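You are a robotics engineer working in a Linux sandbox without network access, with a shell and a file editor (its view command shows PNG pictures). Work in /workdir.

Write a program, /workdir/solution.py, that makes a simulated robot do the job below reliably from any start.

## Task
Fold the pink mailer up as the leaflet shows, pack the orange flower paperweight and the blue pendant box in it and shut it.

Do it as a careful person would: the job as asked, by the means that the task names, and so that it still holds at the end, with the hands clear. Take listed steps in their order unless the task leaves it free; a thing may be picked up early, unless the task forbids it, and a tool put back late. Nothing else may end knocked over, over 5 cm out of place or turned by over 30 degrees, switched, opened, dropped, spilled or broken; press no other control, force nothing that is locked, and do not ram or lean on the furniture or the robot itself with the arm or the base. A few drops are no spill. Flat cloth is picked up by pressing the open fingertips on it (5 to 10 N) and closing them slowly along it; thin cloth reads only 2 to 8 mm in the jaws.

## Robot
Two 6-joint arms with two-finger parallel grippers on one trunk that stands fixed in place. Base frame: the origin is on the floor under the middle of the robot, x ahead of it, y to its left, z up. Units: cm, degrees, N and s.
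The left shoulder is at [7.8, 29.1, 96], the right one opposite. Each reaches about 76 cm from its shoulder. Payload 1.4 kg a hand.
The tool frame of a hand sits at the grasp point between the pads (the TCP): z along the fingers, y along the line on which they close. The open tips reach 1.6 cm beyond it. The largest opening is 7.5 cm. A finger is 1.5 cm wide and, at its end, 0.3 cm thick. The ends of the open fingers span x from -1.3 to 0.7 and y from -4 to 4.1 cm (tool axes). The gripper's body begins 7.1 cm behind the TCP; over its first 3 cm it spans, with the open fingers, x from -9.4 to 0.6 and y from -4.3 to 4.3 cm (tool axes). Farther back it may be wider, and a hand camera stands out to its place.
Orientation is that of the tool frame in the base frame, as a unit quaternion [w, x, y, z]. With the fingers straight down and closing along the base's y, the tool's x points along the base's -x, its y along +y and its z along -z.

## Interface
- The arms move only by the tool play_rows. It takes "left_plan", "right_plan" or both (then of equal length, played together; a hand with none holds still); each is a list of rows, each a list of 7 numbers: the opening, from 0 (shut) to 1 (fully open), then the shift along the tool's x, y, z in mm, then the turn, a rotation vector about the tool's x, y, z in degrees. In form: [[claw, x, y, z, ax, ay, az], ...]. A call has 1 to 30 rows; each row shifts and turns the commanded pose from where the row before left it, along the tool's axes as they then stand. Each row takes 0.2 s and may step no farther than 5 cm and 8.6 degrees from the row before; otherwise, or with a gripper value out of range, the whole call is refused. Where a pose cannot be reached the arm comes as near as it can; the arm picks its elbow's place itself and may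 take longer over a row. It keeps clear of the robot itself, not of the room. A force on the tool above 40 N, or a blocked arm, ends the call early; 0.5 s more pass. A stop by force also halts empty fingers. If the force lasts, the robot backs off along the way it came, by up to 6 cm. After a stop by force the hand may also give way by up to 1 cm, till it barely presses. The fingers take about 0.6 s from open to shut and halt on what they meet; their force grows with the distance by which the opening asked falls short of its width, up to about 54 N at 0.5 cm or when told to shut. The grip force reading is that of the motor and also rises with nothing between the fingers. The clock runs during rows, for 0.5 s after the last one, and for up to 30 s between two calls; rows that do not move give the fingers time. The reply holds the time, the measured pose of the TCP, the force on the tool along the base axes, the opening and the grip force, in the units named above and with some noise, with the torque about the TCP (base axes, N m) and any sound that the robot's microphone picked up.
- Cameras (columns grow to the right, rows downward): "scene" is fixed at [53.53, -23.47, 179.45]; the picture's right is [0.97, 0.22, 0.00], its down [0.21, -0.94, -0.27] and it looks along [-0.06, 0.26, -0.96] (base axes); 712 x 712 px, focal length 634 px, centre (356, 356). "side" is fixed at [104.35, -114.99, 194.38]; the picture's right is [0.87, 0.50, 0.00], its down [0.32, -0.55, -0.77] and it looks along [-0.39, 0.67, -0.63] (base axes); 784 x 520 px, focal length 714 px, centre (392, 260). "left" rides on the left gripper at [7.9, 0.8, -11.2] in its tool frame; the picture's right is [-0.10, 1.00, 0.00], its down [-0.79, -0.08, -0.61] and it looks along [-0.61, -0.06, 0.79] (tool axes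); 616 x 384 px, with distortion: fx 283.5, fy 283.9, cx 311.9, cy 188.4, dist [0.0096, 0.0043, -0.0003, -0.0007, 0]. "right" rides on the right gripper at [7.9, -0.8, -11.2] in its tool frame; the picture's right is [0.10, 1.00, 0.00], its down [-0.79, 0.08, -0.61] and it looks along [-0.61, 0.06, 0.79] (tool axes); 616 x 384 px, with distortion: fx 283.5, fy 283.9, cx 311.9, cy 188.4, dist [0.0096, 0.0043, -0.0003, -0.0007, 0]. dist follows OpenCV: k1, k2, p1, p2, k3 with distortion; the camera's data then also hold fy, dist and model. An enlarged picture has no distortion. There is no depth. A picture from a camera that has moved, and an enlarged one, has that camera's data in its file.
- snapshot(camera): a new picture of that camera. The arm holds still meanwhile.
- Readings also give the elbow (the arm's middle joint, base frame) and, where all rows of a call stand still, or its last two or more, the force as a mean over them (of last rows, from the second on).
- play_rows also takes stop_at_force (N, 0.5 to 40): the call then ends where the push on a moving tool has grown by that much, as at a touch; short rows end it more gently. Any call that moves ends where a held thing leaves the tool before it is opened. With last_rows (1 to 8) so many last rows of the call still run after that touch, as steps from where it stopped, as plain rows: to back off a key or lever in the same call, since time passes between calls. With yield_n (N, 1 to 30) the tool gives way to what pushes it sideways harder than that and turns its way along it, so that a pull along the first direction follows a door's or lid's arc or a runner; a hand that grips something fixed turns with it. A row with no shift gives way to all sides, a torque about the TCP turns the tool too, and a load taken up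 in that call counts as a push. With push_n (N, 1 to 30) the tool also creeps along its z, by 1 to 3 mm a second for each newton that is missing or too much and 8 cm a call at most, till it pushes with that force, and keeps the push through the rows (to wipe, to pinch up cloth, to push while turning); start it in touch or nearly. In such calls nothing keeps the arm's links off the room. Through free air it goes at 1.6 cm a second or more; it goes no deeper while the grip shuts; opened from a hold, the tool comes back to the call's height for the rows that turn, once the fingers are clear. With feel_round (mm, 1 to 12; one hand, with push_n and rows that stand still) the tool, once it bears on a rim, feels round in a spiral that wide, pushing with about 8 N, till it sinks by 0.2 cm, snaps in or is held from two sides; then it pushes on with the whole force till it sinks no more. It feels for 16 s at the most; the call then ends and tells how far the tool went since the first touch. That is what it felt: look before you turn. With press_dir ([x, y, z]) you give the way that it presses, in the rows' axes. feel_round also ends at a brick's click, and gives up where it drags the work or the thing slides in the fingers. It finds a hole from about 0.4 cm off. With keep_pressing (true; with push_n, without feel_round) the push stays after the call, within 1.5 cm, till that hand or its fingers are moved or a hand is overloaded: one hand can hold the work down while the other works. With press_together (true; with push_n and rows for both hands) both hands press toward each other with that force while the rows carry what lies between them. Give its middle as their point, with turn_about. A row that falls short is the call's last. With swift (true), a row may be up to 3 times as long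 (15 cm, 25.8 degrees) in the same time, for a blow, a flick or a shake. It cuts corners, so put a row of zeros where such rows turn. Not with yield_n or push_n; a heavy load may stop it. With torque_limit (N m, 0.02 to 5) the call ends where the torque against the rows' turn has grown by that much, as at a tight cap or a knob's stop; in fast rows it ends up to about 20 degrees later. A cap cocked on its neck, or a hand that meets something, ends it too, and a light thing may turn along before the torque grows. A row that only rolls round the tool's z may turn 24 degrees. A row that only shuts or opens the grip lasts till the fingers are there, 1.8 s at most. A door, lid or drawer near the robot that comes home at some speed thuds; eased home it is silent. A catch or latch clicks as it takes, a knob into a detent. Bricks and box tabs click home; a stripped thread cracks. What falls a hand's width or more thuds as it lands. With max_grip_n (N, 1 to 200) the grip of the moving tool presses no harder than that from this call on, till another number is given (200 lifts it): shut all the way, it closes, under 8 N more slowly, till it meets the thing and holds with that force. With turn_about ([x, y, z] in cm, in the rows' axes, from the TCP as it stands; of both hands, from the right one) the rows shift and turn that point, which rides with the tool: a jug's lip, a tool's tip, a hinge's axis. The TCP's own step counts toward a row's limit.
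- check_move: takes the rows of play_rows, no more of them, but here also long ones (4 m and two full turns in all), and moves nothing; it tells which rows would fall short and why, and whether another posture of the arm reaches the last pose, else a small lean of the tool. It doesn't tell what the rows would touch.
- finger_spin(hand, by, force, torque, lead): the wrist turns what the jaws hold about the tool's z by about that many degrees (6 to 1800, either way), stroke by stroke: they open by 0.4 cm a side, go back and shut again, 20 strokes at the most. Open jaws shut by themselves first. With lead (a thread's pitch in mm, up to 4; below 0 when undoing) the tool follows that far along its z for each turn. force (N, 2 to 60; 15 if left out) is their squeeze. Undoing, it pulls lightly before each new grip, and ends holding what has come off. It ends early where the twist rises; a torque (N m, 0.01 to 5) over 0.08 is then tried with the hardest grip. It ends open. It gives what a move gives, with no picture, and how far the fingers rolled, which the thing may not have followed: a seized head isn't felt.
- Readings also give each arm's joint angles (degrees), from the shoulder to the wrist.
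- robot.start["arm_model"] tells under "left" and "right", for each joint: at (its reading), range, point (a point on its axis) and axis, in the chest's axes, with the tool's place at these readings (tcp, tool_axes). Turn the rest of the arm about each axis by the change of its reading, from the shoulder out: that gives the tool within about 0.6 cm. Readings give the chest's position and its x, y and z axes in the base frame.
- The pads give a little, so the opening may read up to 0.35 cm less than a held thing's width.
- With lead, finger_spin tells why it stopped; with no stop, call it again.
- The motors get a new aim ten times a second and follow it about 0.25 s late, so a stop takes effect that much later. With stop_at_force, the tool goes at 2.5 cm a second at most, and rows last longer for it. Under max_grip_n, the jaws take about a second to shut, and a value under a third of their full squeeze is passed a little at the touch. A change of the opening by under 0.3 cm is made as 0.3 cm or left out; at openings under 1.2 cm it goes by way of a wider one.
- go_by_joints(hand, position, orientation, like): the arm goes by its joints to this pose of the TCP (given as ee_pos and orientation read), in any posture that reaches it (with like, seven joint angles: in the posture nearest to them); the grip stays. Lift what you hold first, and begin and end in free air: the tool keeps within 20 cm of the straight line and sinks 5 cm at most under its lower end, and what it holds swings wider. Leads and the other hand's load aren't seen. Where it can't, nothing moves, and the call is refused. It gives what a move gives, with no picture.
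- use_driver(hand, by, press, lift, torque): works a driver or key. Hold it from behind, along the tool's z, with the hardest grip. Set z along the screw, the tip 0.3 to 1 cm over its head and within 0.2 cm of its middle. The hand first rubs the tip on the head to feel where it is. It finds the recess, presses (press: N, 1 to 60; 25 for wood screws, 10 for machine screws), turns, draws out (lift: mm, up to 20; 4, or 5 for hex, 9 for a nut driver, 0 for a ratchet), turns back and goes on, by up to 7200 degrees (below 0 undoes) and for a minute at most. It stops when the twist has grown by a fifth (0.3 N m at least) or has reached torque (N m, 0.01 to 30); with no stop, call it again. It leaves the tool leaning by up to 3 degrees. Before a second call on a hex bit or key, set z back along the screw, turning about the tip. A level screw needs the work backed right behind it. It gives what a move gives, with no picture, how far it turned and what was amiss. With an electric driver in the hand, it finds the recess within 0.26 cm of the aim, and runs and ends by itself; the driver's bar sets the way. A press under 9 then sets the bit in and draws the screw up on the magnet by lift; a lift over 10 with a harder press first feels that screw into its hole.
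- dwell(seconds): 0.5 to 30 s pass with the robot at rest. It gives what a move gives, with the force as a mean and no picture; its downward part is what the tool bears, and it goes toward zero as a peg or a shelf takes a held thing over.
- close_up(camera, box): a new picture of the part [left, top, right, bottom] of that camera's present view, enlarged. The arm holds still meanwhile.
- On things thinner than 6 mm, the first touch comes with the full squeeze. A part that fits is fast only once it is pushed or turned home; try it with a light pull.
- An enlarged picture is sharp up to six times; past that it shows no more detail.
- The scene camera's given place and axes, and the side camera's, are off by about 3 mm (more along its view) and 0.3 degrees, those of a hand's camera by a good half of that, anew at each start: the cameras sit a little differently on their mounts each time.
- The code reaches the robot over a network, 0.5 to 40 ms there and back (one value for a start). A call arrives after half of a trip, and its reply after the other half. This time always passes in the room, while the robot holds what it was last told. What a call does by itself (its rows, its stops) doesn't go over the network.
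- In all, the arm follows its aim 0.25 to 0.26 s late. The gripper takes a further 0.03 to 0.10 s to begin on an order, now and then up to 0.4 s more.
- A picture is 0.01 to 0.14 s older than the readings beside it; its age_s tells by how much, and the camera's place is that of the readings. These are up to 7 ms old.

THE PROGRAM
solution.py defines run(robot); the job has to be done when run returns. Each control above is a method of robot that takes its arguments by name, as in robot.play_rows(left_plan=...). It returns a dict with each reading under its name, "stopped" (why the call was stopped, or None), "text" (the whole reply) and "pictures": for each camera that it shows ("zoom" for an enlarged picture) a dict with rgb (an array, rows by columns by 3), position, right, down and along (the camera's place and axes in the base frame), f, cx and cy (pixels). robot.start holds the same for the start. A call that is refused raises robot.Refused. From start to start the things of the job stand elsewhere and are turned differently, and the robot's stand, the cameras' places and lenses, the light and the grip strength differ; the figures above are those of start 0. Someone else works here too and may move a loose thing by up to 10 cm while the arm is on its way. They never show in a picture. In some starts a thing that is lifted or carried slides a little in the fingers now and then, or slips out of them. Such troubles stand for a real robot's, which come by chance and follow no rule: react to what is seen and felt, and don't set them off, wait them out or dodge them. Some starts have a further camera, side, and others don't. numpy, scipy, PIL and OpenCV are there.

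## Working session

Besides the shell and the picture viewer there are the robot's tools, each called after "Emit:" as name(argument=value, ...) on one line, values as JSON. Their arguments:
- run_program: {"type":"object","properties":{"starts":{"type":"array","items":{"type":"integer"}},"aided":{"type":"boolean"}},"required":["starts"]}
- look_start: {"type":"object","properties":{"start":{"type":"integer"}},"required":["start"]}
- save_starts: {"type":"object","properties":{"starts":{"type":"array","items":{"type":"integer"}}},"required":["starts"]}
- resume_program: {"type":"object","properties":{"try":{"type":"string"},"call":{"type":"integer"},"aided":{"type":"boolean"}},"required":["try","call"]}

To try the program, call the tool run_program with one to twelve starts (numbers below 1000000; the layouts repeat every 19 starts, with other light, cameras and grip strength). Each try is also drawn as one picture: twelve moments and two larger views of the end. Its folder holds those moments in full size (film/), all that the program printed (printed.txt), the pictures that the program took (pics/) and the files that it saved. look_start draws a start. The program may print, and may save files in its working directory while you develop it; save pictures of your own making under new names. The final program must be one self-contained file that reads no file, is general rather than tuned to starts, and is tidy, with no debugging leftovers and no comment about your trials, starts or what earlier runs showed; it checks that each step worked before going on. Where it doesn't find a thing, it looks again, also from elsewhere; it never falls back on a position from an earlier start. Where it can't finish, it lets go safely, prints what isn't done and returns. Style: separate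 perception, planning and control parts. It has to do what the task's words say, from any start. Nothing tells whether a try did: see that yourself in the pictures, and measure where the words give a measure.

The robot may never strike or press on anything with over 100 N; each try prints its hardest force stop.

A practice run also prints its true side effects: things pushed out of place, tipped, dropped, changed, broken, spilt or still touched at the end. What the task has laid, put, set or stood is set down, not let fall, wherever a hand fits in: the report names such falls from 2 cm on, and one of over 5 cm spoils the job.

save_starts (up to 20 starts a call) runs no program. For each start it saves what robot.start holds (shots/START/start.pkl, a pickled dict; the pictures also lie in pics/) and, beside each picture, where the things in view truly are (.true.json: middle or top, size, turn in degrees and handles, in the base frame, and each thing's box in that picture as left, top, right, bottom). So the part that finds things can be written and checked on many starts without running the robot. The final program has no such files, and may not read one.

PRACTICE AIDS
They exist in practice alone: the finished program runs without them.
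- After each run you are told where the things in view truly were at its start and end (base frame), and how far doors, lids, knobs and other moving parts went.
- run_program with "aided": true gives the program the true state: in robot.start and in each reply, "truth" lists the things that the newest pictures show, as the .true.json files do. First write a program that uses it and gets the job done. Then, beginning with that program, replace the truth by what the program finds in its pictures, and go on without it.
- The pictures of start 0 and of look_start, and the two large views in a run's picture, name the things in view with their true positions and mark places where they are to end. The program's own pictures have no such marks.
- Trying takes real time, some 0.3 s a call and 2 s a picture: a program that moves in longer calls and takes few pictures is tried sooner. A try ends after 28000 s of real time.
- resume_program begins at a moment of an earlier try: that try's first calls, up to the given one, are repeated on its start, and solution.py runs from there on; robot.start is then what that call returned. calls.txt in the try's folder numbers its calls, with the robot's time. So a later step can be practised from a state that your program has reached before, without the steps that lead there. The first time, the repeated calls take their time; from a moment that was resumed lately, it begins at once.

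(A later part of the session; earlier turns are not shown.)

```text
RBE=89 ROW=90 RWT=82 RIW=98 RLW=63 LFE=89 LBE=89 LOW=90 LWT=81 LIW=98 LLW=91 | err [-0.38  0.13  0.13] RWT=7 LWT=9
MARK 697  stage 7 t 0 real 2822
STEP fold in the right lid wing call 697
  plan right 17
   in_place [-0.    0.01 -0.04] 0.94 168
LOOK [ 42.01  13.16 -82.02] FW=91 BW=91 L=-2 RFE=88 RBE=88 ROW=89 RWT=89 RIW=99 RLW=93 LFE=88 LBE=88 LOW=90 LWT=90 LIW=99 LLW=91 cpu 3.5
TRUE [ 42.4  13.  -82. ] FW=91 BW=90 RFE=89 RBE=89 ROW=90 RWT=82 RIW=98 RLW=92 LFE=89 LBE=89 LOW=90 LWT=81 LIW=98 LLW=91 | err [-0.39  0.16 -0.02] RWT=7 LWT=9
MARK 722  stage 7 t 0 real 2931
STAGE tuck the lid in
STEP bend the tuck flap call 722
  plan right 21
   in_place [ 0.    0.   -0.05] 0.94 185
LOOK [ 42.02  13.51 -83.09] FW=91 BW=90 L=-2 TF=46 RFE=88 RBE=88 ROW=89 RWT=89 RIW=99 RLW=92 LFE=88 LBE=88 LOW=90 LWT=90 LIW=99 LLW=91 cpu 3.7
TRUE [ 42.4  13.3 -83. ] FW=91 BW=90 L=-1 TF=45 RFE=90 RBE=89 ROW=90 RWT=82 RIW=98 RLW=92 LFE=89 LBE=89 LOW=90 LWT=82 LIW=98 LLW=91 | err [-0.38  0.21 -0.09] RWT=7 LWT=9
MARK 745  stage 8 t 0 real 3036
STEP fold in the tuck flap call 745
  plan left 2
   in_place [-0.    0.    0.02] 0.96 279
LOOK [ 42.12  13.32 -82.7 ] FW=91 BW=91 TF=83 RFE=85 RBE=88 ROW=89 RWT=89 RIW=99 RLW=92 LFE=88 LBE=88 LOW=90 LWT=90 LIW=99 LLW=91 cpu 3.6
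TRUE [ 42.5  13.1 -83. ] FW=91 BW=91 TF=81 RFE=90 RBE=89 ROW=90 RWT=82 RIW=98 RLW=92 LFE=89 LBE=89 LOW=90 LWT=82 LIW=98 LLW=91 | err [-0.38  0.22  0.3 ] RFE=-5 RWT=7 LWT=9
MARK 760  stage 8 t 0 real 3089
STEP tip the lid call 760
  plan left 8
   in_place [-0.    0.01  0.02] 0.94 194
TEXT 772 ['stopped in row 1 (left hand): the held thing left the tool; the commanded pose is now the measured one']
LOOK [ 42.03  12.76 -82.97] FW=91 BW=91 L=32 TF=84 RFE=92 RBE=88 ROW=90 RWT=89 RIW=99 RLW=92 LFE=88 LBE=88 LOW=91 LWT=91 LIW=99 LLW=90 cpu 10.1
TRUE [ 42.4  12.5 -83. ] FW=91 BW=91 L=32 TF=81 RFE=90 RBE=89 ROW=90 RWT=82 RIW=98 RLW=92 LFE=90 LBE=90 LOW=90 LWT=82 LIW=98 LLW=91 | err [-0.37  0.26  0.03] RWT=8 LWT=9
MARK 779  stage 8 t 0 real 3168
STEP shut the lid call 779
  plan left 0
   in_place [ 0.   -0.   -0.07] 0.92 70
LOOK [ 42.65  12.8  -83.95] FW=90 BW=91 L=97 TF=81 RFE=92 RBE=88 ROW=90 RWT=89 RIW=99 RLW=74 LFE=88 LBE=88 LOW=90 LWT=91 LIW=99 LLW=73 cpu 12.5
TRUE [ 43.   12.6 -84. ] FW=89 BW=91 L=91 TF=89 RFE=89 RBE=89 ROW=90 RWT=82 RIW=98 RLW=92 LFE=89 LBE=90 LOW=90 LWT=82 LIW=98 LLW=91 | err [-0.35  0.2   0.05] L=6 TF=-8 RWT=8 RLW=-17 LWT=9 LLW=-18
MARK 803  stage 8 t 0 real 3245

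start 92: the program ran to its end; ended at 1746 s after 895 calls; force stops 0; side effects: none; picture: runs/104_start92/film.png
truly, at the start (base frame, cm): pink mailer middle [27.0, 10.5, 74.1], turned -46.0 degrees; orange flower paperweight middle [55.2, -23.0, 76.2], turned -17.0 degrees; pink mailer inside top [27.3, 10.7, 74.3], turned -46.0 degrees; blue pendant box middle [58.3, -13.0, 76.1], turned -12.0 degrees; pink mailer back wall middle [32.6, 15.9, 74.1], turned to -0.0 degrees (shut 90.0, open 0.0); pink mailer right back ear middle [40.0, 8.1, 74.1], turned to 0.0 degrees (shut 90.0, open 0.0); pink mailer right outer wall middle [35.0, 2.2, 74.1], turned to -0.0 degrees (shut 90.0, open 0.0); pink mailer lid middle [38.1, 21.2, 74.1], turned to -0.0 degrees (shut 90.0, open 0.0); pink mailer front wall middle [21.4, 5.0, 74.1], turned to 0.0 degrees (shut 90.0, open 0.0); pink mailer left back ear middle [25.0, 23.5, 74.1], turned to 0.0 degrees (shut 90.0, open 0.0); pink mailer right lid wing middle [44.8, 14.4, 74.1], turned to 0.0 degrees (shut 90.0, open 0.0); pink mailer right wall top middle [37.1, 0.1, 74.1], turned to -0.0 degrees (shut 90.0, open 0.0); pink mailer left outer wall middle [19.0, 18.7, 74.1], turned to -0.0 degrees (shut 90.0, open 0.0); pink mailer right front ear middle [29.0, -2.6, 74.1], turned to -0.0 degrees (shut 90.0, open 0.0); pink mailer left lid wing middle [31.4, 28.2, 74.1], turned to 0.0 degrees (shut 90.0, open 0.0); pink mailer right inner wall middle [39.1, -2.0, 74.1], turned to -0.0 degrees (shut 90.0, open 0.0)
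truly, at the end (base frame, cm): pink mailer middle [42.5, 12.6, 74.1], turned -85.0 degrees; orange flower paperweight middle [45.4, 8.8, 75.4], turned 44.0 degrees; pink mailer inside top [42.9, 12.6, 74.3], turned -85.0 degrees; blue pendant box middle [42.2, 16.7, 75.3], turned -86.0 degrees; pink mailer left wall top middle [41.8, 21.1, 79.5], turned to 84.3 degrees (shut 90.0, open 0.0); pink mailer left front ear middle [38.9, 20.8, 76.7], turned to 89.4 degrees (shut 90.0, open 0.0); pink mailer left lid wing middle [41.9, 20.3, 77.4], turned to 89.7 degrees (shut 90.0, open 0.0); pink mailer left outer wall middle [41.8, 21.4, 76.8], turned to 89.5 degrees (shut 90.0, open 0.0); pink mailer left inner wall middle [41.9, 20.7, 76.9], turned to 94.9 degrees (shut 90.0, open 0.0); pink mailer left back ear middle [44.7, 21.3, 76.6], turned to 89.4 degrees (shut 90.0, open 0.0); pink mailer lid middle [42.6, 12.6, 79.3], turned to 90.7 degrees (shut 90.0, open 0.0); pink mailer front wall middle [37.4, 12.2, 76.8], turned to 89.3 degrees (shut 90.0, open 0.0); pink mailer tuck flap middle [37.7, 12.2, 76.8], turned to 88.8 degrees (shut 90.0, open 0.0); pink mailer back wall middle [47.6, 13.0, 76.8], turned to 91.1 degrees (shut 90.0, open 0.0); pink mailer right wall top middle [43.3, 4.1, 79.5], turned to 81.9 degrees (shut 90.0, open 0.0); pink mailer right lid wing middle [43.2, 5.0, 77.4], turned to 91.3 degrees (shut 90.0, open 0.0)
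truly, parts that move: pink mailer back wall turns from 90 (shut) to 0 (open) degrees: -0 at the start, -0.2 to 91.5 on the way, 91.1 at the end; pink mailer right back ear turns from 90 (shut) to 0 (open) degrees: 0 at the start, 0 to 148.7 on the way, 89.4 at the end; pink mailer right outer wall turns from 90 (shut) to 0 (open) degrees: -0 at the start, -0.3 to 90.5 on the way, 89.5 at the end; pink mailer lid turns from 90 (shut) to 0 (open) degrees: -0 at the start, -2.8 to 91.5 on the way, 90.7 at the end; pink mailer front wall turns from 90 (shut) to 0 (open) degrees: 0 at the start, 0 to 148.3 on the way, 89.3 at the end; pink mailer left back ear turns from 90 (shut) to 0 (open) degrees: 0 at the start, 0 to 149.7 on the way, 89.4 at the end; pink mailer right lid wing turns from 90 (shut) to 0 (open) degrees: 0 at the start, 0 to 153.3 on the way, 91.3 at the end; pink mailer right wall top turns from 90 (shut) to 0 (open) degrees: -0 at the start, -0.2 to 98.1 on the way, 81.9 at the end
   0.24  0.26] RWT=17 RIW=-6 LWT=8
MARK 797  stage 8 t 0 real 2841
STEP fold in the tuck flap call 797
  plan left 1
   in_place [-0.01  0.01 -0.04] 0.95 274
TEXT 802 ['stopped in row 22 (left hand): the held thing left the tool; the commanded pose is now the measured one']
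LOOK [ 39.56  13.15 -81.99] FW=91 BW=91 L=-1 TF=74 RFE=92 RBE=91 ROW=92 RWT=99 RIW=92 RLW=93 LFE=88 LBE=90 LOW=90 LWT=92 LIW=97 LLW=90 cpu 1.7
TRUE [ 40.1  12.9 -82. ] FW=91 BW=90 TF=73 RFE=89 RBE=89 ROW=90 RWT=82 RIW=97 RLW=91 LFE=89 LBE=89 LOW=90 LWT=84 LIW=95 LLW=90 | err [-0.54  0.25  0.01] RWT=17 RIW=-6 LWT=8
MARK 816  stage 8 t 0 real 2902
STEP tip the lid call 816
  plan left 7
   in_place [ 0.01  0.02 -0.03] 0.93 269
LOOK [ 38.94  12.46 -84.2 ] FW=91 BW=91 L=29 TF=83 RFE=92 RBE=91 ROW=91 RWT=99 RIW=92 RLW=94 LFE=88 LBE=90 LOW=90 LWT=92 LIW=97 LLW=92 cpu 6.1
TRUE [ 39.5  12.2 -84. ] FW=90 BW=91 L=29 TF=82 RFE=89 RBE=89 ROW=90 RWT=82 RIW=97 RLW=91 LFE=89 LBE=89 LOW=90 LWT=84 LIW=95 LLW=90 | err [-0.56  0.26 -0.2 ] RWT=17 RIW=-6 LWT=8
MARK 832  stage 8 t 0 real 2970
STEP shut the lid call 832
  plan left 0
   in_place [0.   0.01 0.06] 0.94 187
LOOK [ 39.44  12.56 -84.94] FW=90 BW=92 L=80 TF=117 RFE=92 RBE=91 ROW=91 RWT=99 RIW=91 RLW=88 LFE=116 LBE=90 LOW=90 LWT=92 LIW=97 LLW=48 cpu 13.8
TRUE [ 40.   12.3 -85. ] FW=89 BW=91 L=80 TF=98 RFE=89 RBE=89 ROW=90 RWT=82 RIW=97 RLW=91 LFE=89 LBE=89 LOW=90 LWT=84 LIW=95 LLW=90 | err [-0.56  0.26  0.06] TF=19 RWT=17 RIW=-6 RLW=-3 LFE=27 LWT=8 LLW=-42
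MARK 859  stage 8 t 0 real 3049
STEP shut the lid call 859
  plan left 0
   in_place [0.01 0.02 0.06] 0.95 135
LOOK [ 40.55  12.77 -84.82] FW=90 BW=91 L=88 TF=86 RFE=92 RBE=91 ROW=91 RWT=100 RIW=91 RLW=88 LFE=100 LBE=90 LOW=90 LWT=92 LIW=97 LLW=63 cpu 14.1
TRUE [ 41.1  12.5 -85. ] FW=89 BW=91 L=91 TF=88 RFE=89 RBE=89 ROW=90 RWT=82 RIW=97 RLW=91 LFE=89 LBE=89 LOW=90 LWT=84 LIW=95 LLW=90 | err [-0.55  0.27  0.18] L=-3 RWT=18 RIW=-6 RLW=-3 LFE=11 LWT=8 LLW=-27
MARK 877  stage 8 t 0 real 3109
STEP press the lid home call 877
  plan left 0
   in_place [0.03 0.02 0.07] 0.95 142
LOOK [ 41.91  12.85 -84.87] FW=90 BW=92 L=89 TF=85 RFE=116 RBE=91 ROW=91 RWT=100 RIW=91 RLW=88 LFE=116 LBE=90 LOW=90 LWT=93 LIW=97 LLW=64 cpu 14.3
TRUE [ 42.5  12.6 -85. ] FW=89 BW=91 L=91 TF=89 RFE=89 RBE=89 ROW=90 RWT=82 RIW=97 RLW=91 LFE=89 LBE=89 LOW=90 LWT=84 LIW=95 LLW=90 | err [-0.59  0.25  0.13] TF=-3 RFE=27 RWT=18 RIW=-6 RLW=-3 LFE=26 LWT=8 LLW=-25
MARK 895  stage 8 t 0 real 3173

start 93: the program ran to its end; ended at 1566 s after 802 calls; force stops 0; side effects: none; picture: runs/104_start93/film.png
truly, at the start (base frame, cm): pink mailer middle [38.3, 10.7, 74.1], turned -7.0 degrees; orange flower paperweight middle [60.4, -5.4, 76.2], turned 138.0 degrees; pink mailer inside top [38.4, 11.1, 74.3], turned -7.0 degrees; blue pendant box middle [53.4, -13.3, 76.1], turned 143.0 degrees; pink mailer left outer wall middle [26.9, 12.1, 74.1], turned to -0.0 degrees (shut 90.0, open 0.0); pink mailer left wall top middle [24.0, 12.5, 74.1], turned to -0.0 degrees (shut 90.0, open 0.0); pink mailer left back ear middle [28.6, 19.6, 74.1], turned to 0.0 degrees (shut 90.0, open 0.0); pink mailer left front ear middle [26.8, 4.4, 74.1], turned to -0.0 degrees (shut 90.0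, open 0.0); pink mailer back wall middle [39.3, 18.5, 74.1], turned to -0.0 degrees (shut 90.0, open 0.0); pink mailer left inner wall middle [21.1, 12.8, 74.1], turned to -0.0 degrees (shut 90.0, open 0.0); pink mailer front wall middle [37.4, 3.0, 74.1], turned to 0.0 degrees (shut 90.0, open 0.0); pink mailer left lid wing middle [30.6, 27.3, 74.1], turned to 0.0 degrees (shut 90.0, open 0.0); pink mailer lid middle [40.2, 26.1, 74.1], turned to -0.0 degrees (shut 90.0, open 0.0); pink mailer right outer wall middle [49.8, 9.4, 74.1], turned to -0.0 degrees (shut 90.0, open 0.0); pink mailer right back ear middle [49.9, 17.1, 74.1], turned to 0.0 degrees (shut 90.0, open 0.0); pink mailer right front ear middle [48.1, 1.9, 74.1], turned to -0.0 degrees (shut 90.0, open 0.0)
truly, at the end (base frame, cm): pink mailer middle [43.6, 10.9, 74.1], turned -80.0 degrees; orange flower paperweight middle [45.3, 7.6, 75.4], turned 120.0 degrees; pink mailer inside top [44.0, 10.9, 74.3], turned -80.0 degrees; blue pendant box middle [42.7, 13.8, 75.3], turned 102.0 degrees; pink mailer left wall top middle [42.0, 19.2, 79.5], turned to 80.2 degrees (shut 90.0, open 0.0); pink mailer left front ear middle [39.1, 18.7, 76.7], turned to 89.4 degrees (shut 90.0, open 0.0); pink mailer left outer wall middle [41.9, 19.6, 76.8], turned to 89.6 degrees (shut 90.0, open 0.0); pink mailer left lid wing middle [42.2, 18.4, 77.3], turned to 91.0 degrees (shut 90.0, open 0.0); pink mailer left inner wall middle [42.1, 18.9, 77.0], turned to 98.9 degrees (shut 90.0, open 0.0); pink mailer left back ear middle [44.8, 19.7, 76.6], turned to 89.5 degrees (shut 90.0, open 0.0); mailer leaflet middle [57.9, 38.9, 87.3], turned -49.0 degrees; pink mailer lid middle [43.6, 10.9, 79.2], turned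 to 91.2 degrees (shut 90.0, open 0.0); pink mailer front wall middle [38.5, 9.9, 76.8], turned to 89.3 degrees (shut 90.0, open 0.0); pink mailer tuck flap middle [38.8, 10.0, 76.7], turned to 88.3 degrees (shut 90.0, open 0.0); pink mailer back wall middle [48.6, 11.8, 76.8], turned to 91.2 degrees (shut 90.0, open 0.0); pink mailer right wall top middle [45.1, 2.5, 79.5], turned to 82.2 degrees (shut 90.0, open 0.0)
truly, parts that move: pink mailer left outer wall turns from 90 (shut) to 0 (open) degrees: -0 at the start, -1.4 to 90.6 on the way, 89.6 at the end; pink mailer left wall top turns from 90 (shut) to 0 (open) degrees: -0 at the start, -0.1 to 93.4 on the way, 80.2 at the end; pink mailer left back ear turns from 90 (shut) to 0 (open) degrees: 0 at the start, 0 to 152.4 on the way, 89.5 at the end; pink mailer left front ear turns from 90 (shut) to 0 (open) degrees: -0 at the start, -75.8 to 157.2 on the way, 89.4 at the end; pink mailer back wall turns from 90 (shut) to 0 (open) degrees: -0 at the start, -0.7 to 91.5 on the way, 91.2 at the end; pink mailer left inner wall turns from 90 (shut) to 0 (open) degrees: -0 at the start, -0 to 105.7 on the way, 98.9 at the end; pink mailer front wall turns from 90 (shut) to 0 (open) degrees: 0 at the start, 0 to 160.1 on the way, 89.3 at the end; pink mailer left lid wing turns from 90 (shut) to 0 (open) degrees: 0 at the start, -0.2 to 152.8 on the way, 91 at the end
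ll 703
   find_place [ 44  12 -80] cpu 0.6
  move to [ 44  12 -80]
   plan_move (array([ 44.,  12., -80.]), 'right', np.float64(2.4), [array([-3.  , -5.09,  3.3 ])]) cpu 0.7
   in_place [0.01 0.01 0.1 ] 0.92 80
LOOK [ 43.98  11.88 -80.34] FW=91 BW=92 L=-1 TF=1 RFE=92 RBE=88 ROW=90 RWT=89 RIW=99 RLW=92 LFE=88 LBE=88 LOW=90 LWT=84 LIW=107 LLW=91 cpu 3.2
TRUE [ 44.1  11.8 -80. ] FW=90 BW=90 RFE=89 RBE=89 ROW=90 RWT=82 RIW=97 RLW=91 LFE=89 LBE=89 LOW=90 LWT=80 LIW=99 LLW=91 | err [-0.12  0.08 -0.34] RWT=7 LWT=3 LIW=8
MARK 715  stage 8 t 0 real 2555
  plan right 31
   in_place [-0.01  0.    0.1 ] 0.93 120
TEXT 727 ['the left forearm leant on something, up to 5 N']
LOOK [ 43.82  11.86 -79.98] FW=91 BW=90 TF=52 RFE=92 RBE=88 ROW=91 RWT=89 RIW=99 RLW=92 LFE=88 LBE=88 LOW=90 LWT=84 LIW=107 LLW=91 cpu 4.4
TRUE [ 43.9  11.8 -80. ] FW=90 BW=90 TF=52 RFE=89 RBE=89 ROW=90 RWT=82 RIW=97 RLW=91 LFE=89 LBE=89 LOW=90 LWT=80 LIW=99 LLW=91 | err [-0.08  0.06  0.02] RWT=7 LWT=4 LIW=8
MARK 738  stage 8 t 0 real 2683
STEP fold in the tuck flap call 738
  plan left 2
   in_place [-0.    0.    0.12] 0.95 279
LOOK [ 43.77  11.5  -79.76] FW=91 BW=91 TF=84 RFE=92 RBE=88 ROW=90 RWT=89 RIW=99 RLW=92 LFE=88 LBE=88 LOW=90 LWT=84 LIW=107 LLW=91 cpu 3.9
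TRUE [ 43.9  11.4 -80. ] FW=90 BW=90 TF=81 RFE=89 RBE=89 ROW=90 RWT=82 RIW=97 RLW=91 LFE=90 LBE=90 LOW=90 LWT=80 LIW=99 LLW=91 | err [-0.13  0.1   0.24] RWT=7 LWT=4 LIW=8
MARK 753  stage 8 t 0 real 2739
STEP tip the lid call 753
  plan left 9
   in_place [0.01 0.01 0.17] 0.95 247
TEXT 763 ['stopped in row 3 (left hand): the held thing left the tool; the commanded pose is now the measured one']
LOOK [ 43.18  10.67 -81.16] FW=91 BW=92 L=30 TF=84 RFE=92 RBE=88 ROW=91 RWT=90 RIW=99 RLW=92 LFE=88 LBE=88 LOW=90 LWT=84 LIW=107 LLW=91 cpu 11.0
TRUE [ 43.3  10.6 -81. ] FW=91 BW=91 L=31 TF=81 RFE=89 RBE=89 ROW=90 RWT=82 RIW=97 RLW=91 LFE=90 LBE=90 LOW=90 LWT=80 LIW=99 LLW=91 | err [-0.12  0.07 -0.16] RWT=7 LWT=4 LIW=8
MARK 773  stage 8 t 0 real 2818
STEP shut the lid call 773
  plan left 0
   in_place [0.01 0.01 0.01] 0.92 144
LOOK [ 43.4   10.93 -79.41] FW=90 BW=91 L=91 TF=85 RFE=84 RBE=88 ROW=90 RWT=90 RIW=99 RLW=72 LFE=116 LBE=88 LOW=91 LWT=84 LIW=107 LLW=63 cpu 14.7
TRUE [ 43.6  10.9 -80. ] FW=89 BW=91 L=91 TF=88 RFE=89 RBE=89 ROW=90 RWT=82 RIW=97 RLW=91 LFE=89 LBE=90 LOW=90 LWT=80 LIW=99 LLW=91 | err [-0.2   0.03  0.59] TF=-4 RFE=-5 RWT=7 RLW=-19 LFE=27 LWT=4 LIW=8 LLW=-28
MARK 802  stage 8 t 0 real 2907

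start 94: the program ran to its end; ended at 1733 s after 864 calls; force stops 0; side effects: none; picture: runs/104_start94/film.png
truly, at the start (base frame, cm): pink mailer middle [46.5, 23.7, 74.1], turned -114.0 degrees; orange flower paperweight middle [49.0, -13.9, 76.2], turned -143.0 degrees; pink mailer inside top [46.9, 23.6, 74.3], turned -114.0 degrees; blue pendant box middle [55.3, -22.3, 76.1], turned -138.0 degrees; pink mailer right front ear middle [35.2, 17.1, 74.1], turned to -0.0 degrees (shut 90.0, open 0.0); pink mailer front wall middle [39.4, 26.9, 74.1], turned to 0.0 degrees (shut 90.0, open 0.0); pink mailer right outer wall middle [41.8, 13.2, 74.1], turned to -0.0 degrees (shut 90.0, open 0.0); pink mailer right wall top middle [40.6, 10.5, 74.1], turned to -0.0 degrees (shut 90.0, open 0.0); pink mailer right inner wall middle [39.4, 7.9, 74.1], turned to -0.0 degrees (shut 90.0, open 0.0); pink mailer left front ear middle [43.9, 36.7, 74.1], turned to -0.0 degrees (shut 90.0, open 0.0); pink mailer right back ear middle [49.2, 10.8, 74.1], turned to 0.0 degrees (shut 90.0, open 0.0); pink mailer back wall middle [53.7, 20.6, 74.1], turned to -0.0 degrees (shut 90.0, open 0.0); pink mailer left outer wall middle [51.2, 34.2, 74.1], turned to -0.0 degrees (shut 90.0, open 0.0); pink mailer left wall top middle [52.5, 37.0, 74.1], turned to -0.0 degrees (shut 90.0, open 0.0); pink mailer left back ear middle [57.9, 30.4, 74.1], turned to 0.0 degrees (shut 90.0, open 0.0); pink mailer left inner wall middle [53.6, 39.6, 74.1], turned to -0.0 degrees (shut 90.0, open 0.0)
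truly, at the end (base frame, cm): pink mailer middle [41.7, 12.8, 74.1], turned -83.0 degrees; orange flower paperweight middle [42.6, 9.6, 75.4], turned -87.0 degrees; pink mailer inside top [42.1, 12.8, 74.3], turned -83.0 degrees; blue pendant box middle [41.7, 15.6, 75.3], turned -83.0 degrees; pink mailer left wall top middle [40.7, 21.2, 79.5], turned to 84.8 degrees (shut 90.0, open 0.0); pink mailer left front ear middle [37.8, 20.9, 76.7], turned to 89.4 degrees (shut 90.0, open 0.0); pink mailer left outer wall middle [40.7, 21.6, 76.8], turned to 89.5 degrees (shut 90.0, open 0.0); pink mailer left lid wing middle [40.9, 20.4, 77.3], turned to 89.2 degrees (shut 90.0, open 0.0); pink mailer left inner wall middle [40.7, 20.8, 76.9], turned to 94.4 degrees (shut 90.0, open 0.0); pink mailer left back ear middle [43.5, 21.6, 76.6], turned to 89.4 degrees (shut 90.0, open 0.0); pink mailer lid middle [41.8, 12.8, 79.2], turned to 91.3 degrees (shut 90.0, open 0.0); pink mailer front wall middle [36.6, 12.1, 76.8], turned to 89.3 degrees (shut 90.0, open 0.0); pink mailer tuck flap middle [36.9, 12.2, 76.7], turned to 88.2 degrees (shut 90.0, open 0.0); pink mailer back wall middle [46.8, 13.4, 76.8], turned to 91.2 degrees (shut 90.0, open 0.0); pink mailer right wall top middle [42.7, 4.3, 79.5], turned to 81.0 degrees (shut 90.0, open 0.0); purple gift board middle [52.6, -18.7, 74.5], turned -143.0 degrees
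truly, parts that move: pink mailer right front ear turns from 90 (shut) to 0 (open) degrees: -0 at the start, -74.7 to 155.3 on the way, 89.4 at the end; pink mailer front wall turns from 90 (shut) to 0 (open) degrees: 0 at the start, 0 to 159.7 on the way, 89.3 at the end; pink mailer right outer wall turns from 90 (shut) to 0 (open) degrees: -0 at the start, -0.1 to 90.7 on the way, 89.5 at the end; pink mailer right wall top turns from 90 (shut) to 0 (open) degrees: -0 at the start, -0.1 to 93.2 on the way, 81 at the end; pink mailer right inner wall turns from 90 (shut) to 0 (open) degrees: -0 at the start, -0 to 107 on the way, 98.2 at the end; pink mailer left front ear turns from 90 (shut) to 0 (open) degrees: -0 at the start, -74.7 to 154.4 on the way, 89.4 at the end; pink mailer right back ear turns from 90 (shut) to 0 (open) degrees: 0 at the start, 0 to 146 on the way, 89.4 at the end; pink mailer back wall turns from 90 (shut) to 0 (open) degrees: -0 at the start, -0 to 91.5 on the way, 91.2 at the end
 -83.89] FW=90 BW=91 TF=50 RFE=88 RBE=88 ROW=90 RWT=89 RIW=99 RLW=93 LFE=88 LBE=88 LOW=90 LWT=91 LIW=99 LLW=89 cpu 4.4
TRUE [ 42.3  13.5 -84. ] FW=90 BW=90 L=2 TF=49 RFE=89 RBE=89 ROW=90 RWT=81 RIW=98 RLW=92 LFE=89 LBE=89 LOW=90 LWT=85 LIW=94 LLW=89 | err [0.53 0.02 0.11] RWT=8 LWT=6 LIW=5
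MARK 769  stage 8 t 0 real 2739
STEP fold in the tuck flap call 769
  plan left 1
   in_place [0.01 0.01 0.04] 0.95 304
LOOK [ 42.58  13.1  -84.38] FW=90 BW=91 TF=83 RFE=88 RBE=88 ROW=90 RWT=89 RIW=99 RLW=92 LFE=88 LBE=88 LOW=90 LWT=91 LIW=99 LLW=89 cpu 4.5
TRUE [ 42.1  13.  -84. ] FW=90 BW=90 TF=81 RFE=89 RBE=89 ROW=90 RWT=81 RIW=98 RLW=92 LFE=89 LBE=89 LOW=90 LWT=85 LIW=94 LLW=89 | err [ 0.48  0.1  -0.38] RWT=8 LWT=6 LIW=5
MARK 785  stage 8 t 0 real 2794
STEP tip the lid call 785
  plan left 8
   in_place [0.02 0.01 0.11] 0.94 254
TEXT 795 ['stopped in row 28 (left hand): the held thing left the tool; the commanded pose is now the measured one']
TEXT 796 ['stopped in row 1 (left hand): the held thing left the tool; the commanded pose is now the measured one']
LOOK [ 42.48  12.58 -85.62] FW=91 BW=92 L=31 TF=84 RFE=96 RBE=88 ROW=90 RWT=89 RIW=99 RLW=93 LFE=88 LBE=88 LOW=90 LWT=91 LIW=99 LLW=90 cpu 12.8
TRUE [ 41.9  12.5 -85. ] FW=90 BW=91 L=32 TF=82 RFE=90 RBE=89 ROW=90 RWT=81 RIW=98 RLW=92 LFE=89 LBE=89 LOW=90 LWT=85 LIW=94 LLW=89 | err [ 0.58  0.08 -0.62] RFE=7 RWT=8 LWT=6 LIW=5
MARK 806  stage 8 t 0 real 2876
STEP shut the lid call 806
  plan left 0
   in_place [ 0.    0.02 -0.01] 0.90 94
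TEXT 818 ['stopped in row 2 (left hand): the held thing left the tool; the commanded pose is now the measured one']
LOOK [ 41.12  12.53 -84.  ] FW=90 BW=92 L=69 TF=94 RFE=104 RBE=88 ROW=90 RWT=89 RIW=99 RLW=80 LFE=116 LBE=88 LOW=91 LWT=91 LIW=99 LLW=88 cpu 14.4
TRUE [ 40.6  12.4 -84. ] FW=90 BW=91 L=70 TF=103 RFE=90 RBE=89 ROW=90 RWT=81 RIW=98 RLW=92 LFE=89 LBE=89 LOW=90 LWT=85 LIW=94 LLW=89 | err [0.52 0.13 0.  ] TF=-9 RFE=14 RWT=8 RLW=-12 LFE=26 LWT=6 LIW=5
MARK 839  stage 8 t 0 real 2985
STEP shut the lid call 839
  plan left 0
   in_place [-0.04 -0.   -0.05] 0.89 48
LOOK [ 42.25  12.84 -83.38] FW=90 BW=92 L=92 TF=84 RFE=96 RBE=88 ROW=90 RWT=89 RIW=99 RLW=73 LFE=92 LBE=88 LOW=90 LWT=91 LIW=99 LLW=66 cpu 15.3
TRUE [ 41.7  12.8 -83. ] FW=89 BW=91 L=91 TF=88 RFE=89 RBE=89 ROW=90 RWT=81 RIW=98 RLW=92 LFE=89 LBE=89 LOW=90 LWT=85 LIW=94 LLW=89 | err [ 0.55  0.04 -0.38] TF=-4 RFE=6 RWT=8 RLW=-19 LWT=6 LIW=5 LLW=-23
MARK 864  stage 8 t 0 real 3064

start 95: the program ran to its end; ended at 1529 s after 798 calls; force stops 0; side effects: none; picture: runs/104_start95/film.png
truly, at the start (base frame, cm): pink mailer middle [39.1, 13.8, 74.1], turned -58.0 degrees; orange flower paperweight middle [53.4, -9.9, 76.2], turned -124.0 degrees; pink mailer inside top [39.4, 14.0, 74.3], turned -58.0 degrees; blue pendant box middle [62.1, -15.8, 76.1], turned -119.0 degrees; pink mailer left outer wall middle [33.0, 23.5, 74.1], turned to -0.0 degrees (shut 90.0, open 0.0); pink mailer left wall top middle [31.4, 26.0, 74.1], turned to -0.0 degrees (shut 90.0, open 0.0); pink mailer left front ear middle [26.9, 18.8, 74.1], turned to -0.0 degrees (shut 90.0, open 0.0); pink mailer left inner wall middle [29.9, 28.5, 74.1], turned to -0.0 degrees (shut 90.0, open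 0.0); pink mailer left back ear middle [39.9, 26.9, 74.1], turned to 0.0 degrees (shut 90.0, open 0.0); pink mailer front wall middle [32.5, 9.6, 74.1], turned to 0.0 degrees (shut 90.0, open 0.0); pink mailer back wall middle [45.7, 17.9, 74.1], turned to -0.0 degrees (shut 90.0, open 0.0); pink mailer left lid wing middle [47.1, 30.1, 74.1], turned to 0.0 degrees (shut 90.0, open 0.0); pink mailer lid middle [52.2, 21.9, 74.1], turned to -0.0 degrees (shut 90.0, open 0.0); pink mailer right outer wall middle [45.2, 4.0, 74.1], turned to -0.0 degrees (shut 90.0, open 0.0); pink mailer right front ear middle [38.2, 0.6, 74.1], turned to -0.0 degrees (shut 90.0, open 0.0); pink mailer right back ear middle [51.2, 8.7, 74.1], turned to 0.0 degrees (shut 90.0, open 0.0)
truly, at the end (base frame, cm): pink mailer middle [42.9, 12.5, 74.1], turned -84.0 degrees; orange flower paperweight middle [43.5, 9.1, 75.4], turned -87.0 degrees; pink mailer inside top [43.3, 12.5, 74.3], turned -84.0 degrees; blue pendant box middle [42.8, 15.4, 75.3], turned -84.0 degrees; pink mailer left wall top middle [42.0, 21.0, 79.5], turned to 84.9 degrees (shut 90.0, open 0.0); pink mailer left front ear middle [39.1, 20.7, 76.7], turned to 89.4 degrees (shut 90.0, open 0.0); pink mailer left outer wall middle [42.0, 21.3, 76.8], turned to 89.5 degrees (shut 90.0, open 0.0); pink mailer left lid wing middle [42.1, 20.2, 77.3], turned to 89.7 degrees (shut 90.0, open 0.0); pink mailer left inner wall middle [42.0, 20.6, 76.9], turned to 94.3 degrees (shut 90.0, open 0.0); pink mailer left back ear middle [44.8, 21.3, 76.6], turned to 89.4 degrees (shut 90.0, open 0.0); pink mailer lid middle [42.9, 12.5, 79.2], turned to 91.5 degrees (shut 90.0, open 0.0); pink mailer front wall middle [37.7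, 12.0, 76.8], turned to 89.3 degrees (shut 90.0, open 0.0); pink mailer tuck flap middle [38.0, 12.0, 76.7], turned to 88.0 degrees (shut 90.0, open 0.0); pink mailer back wall middle [48.0, 13.0, 76.8], turned to 91.2 degrees (shut 90.0, open 0.0); mailer leaflet middle [61.1, 44.1, 87.3], turned -34.0 degrees; pink mailer right wall top middle [43.8, 4.0, 79.5], turned to 81.3 degrees (shut 90.0, open 0.0)
truly, parts that move: pink mailer left outer wall turns from 90 (shut) to 0 (open) degrees: -0 at the start, -0.2 to 90.6 on the way, 89.5 at the end; pink mailer left wall top turns from 90 (shut) to 0 (open) degrees: -0 at the start, -0 to 95.2 on the way, 84.9 at the end; pink mailer left front ear turns from 90 (shut) to 0 (open) degrees: -0 at the start, -65.7 to 151.1 on the way, 89.4 at the end; pink mailer left inner wall turns from 90 (shut) to 0 (open) degrees: -0 at the start, -0.1 to 110.9 on the way, 94.3 at the end; pink mailer left back ear turns from 90 (shut) to 0 (open) degrees: 0 at the start, 0 to 152.7 on the way, 89.4 at the end; pink mailer front wall turns from 90 (shut) to 0 (open) degrees: 0 at the start, 0 to 156.9 on the way, 89.3 at the end; pink mailer back wall turns from 90 (shut) to 0 (open) degrees: -0 at the start, -0.1 to 91.5 on the way, 91.2 at the end; pink mailer left lid wing turns from 90 (shut) to 0 (open) degrees: 0 at the start, 0 to 150.8 on the way, 89.7 at the end
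RK 689  stage 7 t 0 real 2431
STEP fold in the right lid wing call 689
  plan right 18
   in_place [ 0.    0.02 -0.09] 0.95 171
LOOK [ 41.37  13.7  -81.98] FW=92 BW=91 L=-2 RFE=116 RBE=90 ROW=92 RWT=42 RIW=100 RLW=92 LFE=88 LBE=84 LOW=89 LWT=90 LIW=99 LLW=90 cpu 1.7
TRUE [ 41.3  13.4 -82. ] FW=91 BW=90 RFE=90 RBE=89 ROW=90 RWT=81 RIW=98 RLW=91 LFE=89 LBE=89 LOW=90 LWT=85 LIW=94 LLW=90 | err [0.07 0.3  0.02] RFE=27 RWT=-39 LBE=-5 LWT=5 LIW=5
MARK 714  stage 7 t 0 real 2539
STAGE tuck the lid in
STEP bend the tuck flap call 714
  plan right 24
   in_place [ 0.01  0.01 -0.14] 0.95 153
LOOK [ 41.65  13.89 -82.93] FW=91 BW=91 L=-3 TF=44 RFE=116 RBE=90 ROW=92 RWT=42 RIW=100 RLW=92 LFE=88 LBE=84 LOW=89 LWT=90 LIW=99 LLW=90 cpu 1.8
TRUE [ 41.6  13.6 -83. ] FW=91 BW=90 L=-1 TF=43 RFE=90 RBE=89 ROW=90 RWT=81 RIW=98 RLW=91 LFE=89 LBE=89 LOW=90 LWT=85 LIW=94 LLW=90 | err [0.05 0.29 0.07] RFE=27 RWT=-39 LBE=-5 LWT=5 LIW=5
MARK 738  stage 8 t 0 real 2649
STEP fold in the tuck flap call 738
  plan left 2
   in_place [ 0.01  0.   -0.06] 0.96 235
LOOK [ 42.06  13.59 -82.69] FW=91 BW=91 TF=83 RFE=116 RBE=90 ROW=93 RWT=43 RIW=100 RLW=92 LFE=88 LBE=84 LOW=90 LWT=90 LIW=100 LLW=90 cpu 3.9
TRUE [ 42.   13.3 -83. ] FW=91 BW=90 TF=81 RFE=90 RBE=89 ROW=90 RWT=81 RIW=98 RLW=91 LFE=89 LBE=89 LOW=90 LWT=85 LIW=94 LLW=90 | err [0.06 0.29 0.31] RFE=27 ROW=3 RWT=-38 LBE=-5 LWT=5 LIW=5
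MARK 753  stage 8 t 0 real 2701
STEP tip the lid call 753
  plan left 8
   in_place [-0.   -0.   -0.02] 0.95 172
TEXT 765 ['stopped in row 1 (left hand): the held thing left the tool; the commanded pose is now the measured one']
LOOK [ 42.25  12.68 -83.17] FW=91 BW=91 L=33 TF=83 RFE=116 RBE=90 ROW=93 RWT=43 RIW=100 RLW=92 LFE=88 LBE=84 LOW=90 LWT=90 LIW=100 LLW=91 cpu 5.8
TRUE [ 42.2  12.3 -83. ] FW=91 BW=91 L=33 TF=81 RFE=89 RBE=89 ROW=90 RWT=81 RIW=98 RLW=91 LFE=89 LBE=89 LOW=90 LWT=85 LIW=94 LLW=90 | err [ 0.05  0.38 -0.17] RFE=27 ROW=4 RWT=-38 LBE=-5 LWT=5 LIW=5
MARK 773  stage 8 t 0 real 2774
STEP shut the lid call 773
  plan left 0
   in_place [ 0.01 -0.02 -0.11] 0.91 74
LOOK [ 42.95  12.84 -83.62] FW=90 BW=92 L=91 TF=84 RFE=120 RBE=90 ROW=93 RWT=44 RIW=100 RLW=72 LFE=88 LBE=84 LOW=90 LWT=90 LIW=100 LLW=66 cpu 14.4
TRUE [ 42.9  12.5 -84. ] FW=89 BW=91 L=92 TF=88 RFE=89 RBE=89 ROW=90 RWT=81 RIW=98 RLW=91 LFE=89 LBE=89 LOW=90 LWT=85 LIW=94 LLW=90 | err [0.05 0.34 0.38] TF=-4 RFE=31 ROW=3 RWT=-37 RLW=-20 LBE=-5 LWT=5 LIW=6 LLW=-24
MARK 798  stage 8 t 0 real 2853

start 96: the program ran to its end; ended at 1452 s after 743 calls; force stops 0; side effects: none; picture: runs/104_start96/film.png
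truly, at the start (base frame, cm): pink mailer middle [38.4, 5.9, 74.1], turned -64.0 degrees; orange flower paperweight middle [62.3, -12.0, 76.2], turned -70.0 degrees; pink mailer inside top [38.8, 6.1, 74.3], turned -64.0 degrees; blue pendant box middle [72.1, -8.4, 76.1], turned -65.0 degrees; pink mailer right front ear middle [36.2, -7.1, 74.1], turned to -0.0 degrees (shut 90.0, open 0.0); pink mailer right inner wall middle [46.0, -9.7, 74.1], turned to -0.0 degrees (shut 90.0, open 0.0); pink mailer right wall top middle [44.8, -7.1, 74.1], turned to -0.0 degrees (shut 90.0, open 0.0); pink mailer right outer wall middle [43.5, -4.4, 74.1], turned to -0.0 degrees (shut 90.0, open 0.0); pink mailer left outer wall middle [33.4, 16.3, 74.1], turned to -0.0 degrees (shut 90.0, open 0.0); pink mailer left wall top middle [32.1, 18.9, 74.1], turned to -0.0 degrees (shut 90.0, open 0.0); pink mailer left front ear middle [26.8, 12.2, 74.1], turned to -0.0 degrees (shut 90.0, open 0.0); pink mailer left inner wall middle [30.8, 21.6, 74.1], turned to -0.0 degrees (shut 90.0, open 0.0); pink mailer front wall middle [31.4, 2.5, 74.1], turned to 0.0 degrees (shut 90.0, open 0.0); pink mailer left back ear middle [40.6, 18.9, 74.1], turned to 0.0 degrees (shut 90.0, open 0.0); pink mailer right back ear middle [50.0, -0.4, 74.1], turned to 0.0 degrees (shut 90.0, open 0.0); pink mailer back wall middle [45.5, 9.3, 74.1], turned to -0.0 degrees (shut 90.0, open 0.0)
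truly, at the end (base frame, cm): pink mailer middle [43.2, 12.9, 74.1], turned -84.0 degrees; orange flower paperweight middle [44.3, 9.0, 75.4], turned -75.0 degrees; pink mailer inside top [43.6, 12.9, 74.3], turned -84.0 degrees; blue pendant box middle [43.3, 15.7, 75.3], turned -84.0 degrees; pink mailer left wall top middle [42.3, 21.4, 79.5], turned to 87.6 degrees (shut 90.0, open 0.0); pink mailer left front ear middle [39.4, 21.1, 76.7], turned to 89.4 degrees (shut 90.0, open 0.0); pink mailer left lid wing middle [42.4, 20.5, 77.4], turned to 91.8 degrees (shut 90.0, open 0.0); pink mailer left outer wall middle [42.3, 21.7, 76.8], turned to 89.5 degrees (shut 90.0, open 0.0); pink mailer left inner wall middle [42.4, 21.0, 76.9], turned to 91.6 degrees (shut 90.0, open 0.0); pink mailer left back ear middle [45.2, 21.7, 76.6], turned to 89.4 degrees (shut 90.0, open 0.0); pink mailer lid middle [43.2, 12.9, 79.3], turned to 90.2 degrees (shut 90.0, open 0.0); pink mailer tuck flap middle [38.3, 12.4, 76.9], turned to 89.3 degrees (shut 90.0, open 0.0); pink mailer front wall middle [38.0, 12.4, 76.8], turned to 89.3 degrees (shut 90.0, open 0.0); pink mailer back wall middle [48.3, 13.4, 76.8], turned to 91.2 degrees (shut 90.0, open 0.0); mailer leaflet middle [63.1, 40.2, 87.3], turned -39.0 degrees; pink mailer right wall top middle [44.0, 4.4, 79.5], turned to 81.9 degrees (shut 90.0, open 0.0)
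truly, parts that move: pink mailer right front ear turns from 90 (shut) to 0 (open) degrees: -0 at the start, -27.4 to 152.5 on the way, 89.4 at the end; pink mailer right inner wall turns from 90 (shut) to 0 (open) degrees: -0 at the start, -0.2 to 108.2 on the way, 97.2 at the end; pink mailer right wall top turns from 90 (shut) to 0 (open) degrees: -0 at the start, -0 to 98 on the way, 81.9 at the end; pink mailer right outer wall turns from 90 (shut) to 0 (open) degrees: -0 at the start, -0.1 to 90.5 on the way, 89.5 at the end; pink mailer left outer wall turns from 90 (shut) to 0 (open) degrees: -0 at the start, -0.5 to 90.5 on the way, 89.5 at the end; pink mailer left wall top turns from 90 (shut) to 0 (open) degrees: -0 at the start, -0.1 to 96.5 on the way, 87.6 at the end; pink mailer left front ear turns from 90 (shut) to 0 (open) degrees: -0 at the start, -27.4 to 149.9 on the way, 89.4 at the end; pink mailer left inner wall turns from 90 (shut) to 0 (open) degrees: -0 at the start, -0 to 105 on the way, 91.6 at the end
LFE=88 LBE=88 LOW=90 LWT=91 LIW=99 LLW=92 cpu 1.8
TRUE [ 42.7  13.4 -83. ] FW=91 BW=90 L=-1 RFE=90 RBE=89 ROW=90 RWT=82 RIW=97 RLW=63 LFE=89 LBE=89 LOW=90 LWT=89 LIW=91 LLW=92 | err [-0.61  0.1  -0.  ] RWT=6 LIW=8
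MARK 639  stage 7 t 0 real 2366
STEP fold in the right lid wing call 639
  plan right 17
   in_place [ 0.01  0.03 -0.06] 0.94 153
LOOK [ 41.98  13.48 -83.3 ] FW=92 BW=90 L=-2 RFE=92 RBE=90 ROW=90 RWT=89 RIW=99 RLW=91 LFE=88 LBE=88 LOW=90 LWT=91 LIW=99 LLW=92 cpu 3.8
TRUE [ 42.6  13.4 -83. ] FW=91 BW=90 RFE=90 RBE=89 ROW=90 RWT=82 RIW=97 RLW=90 LFE=89 LBE=89 LOW=90 LWT=88 LIW=91 LLW=92 | err [-0.62  0.08 -0.3 ] RWT=7 LIW=8
MARK 664  stage 7 t 0 real 2467
STAGE tuck the lid in
STEP bend the tuck flap call 664
  plan right 22
   in_place [ 0.01  0.03 -0.08] 0.92 160
LOOK [ 42.19  13.61 -83.94] FW=92 BW=90 L=-2 TF=45 RFE=92 RBE=90 ROW=90 RWT=89 RIW=99 RLW=91 LFE=88 LBE=88 LOW=90 LWT=91 LIW=99 LLW=92 cpu 3.6
TRUE [ 42.8  13.5 -84. ] FW=91 BW=90 L=-1 TF=44 RFE=89 RBE=89 ROW=90 RWT=82 RIW=97 RLW=90 LFE=89 LBE=89 LOW=90 LWT=88 LIW=92 LLW=92 | err [-0.61  0.11  0.06] RWT=7 LWT=3 LIW=7
MARK 687  stage 8 t 0 real 2576
STEP fold in the tuck flap call 687
  plan left 2
   in_place [ 0.01  0.01 -0.07] 0.91 246
LOOK [ 42.37  13.39 -83.25] FW=91 BW=91 TF=83 RFE=92 RBE=90 ROW=91 RWT=89 RIW=99 RLW=91 LFE=88 LBE=88 LOW=90 LWT=91 LIW=99 LLW=92 cpu 3.8
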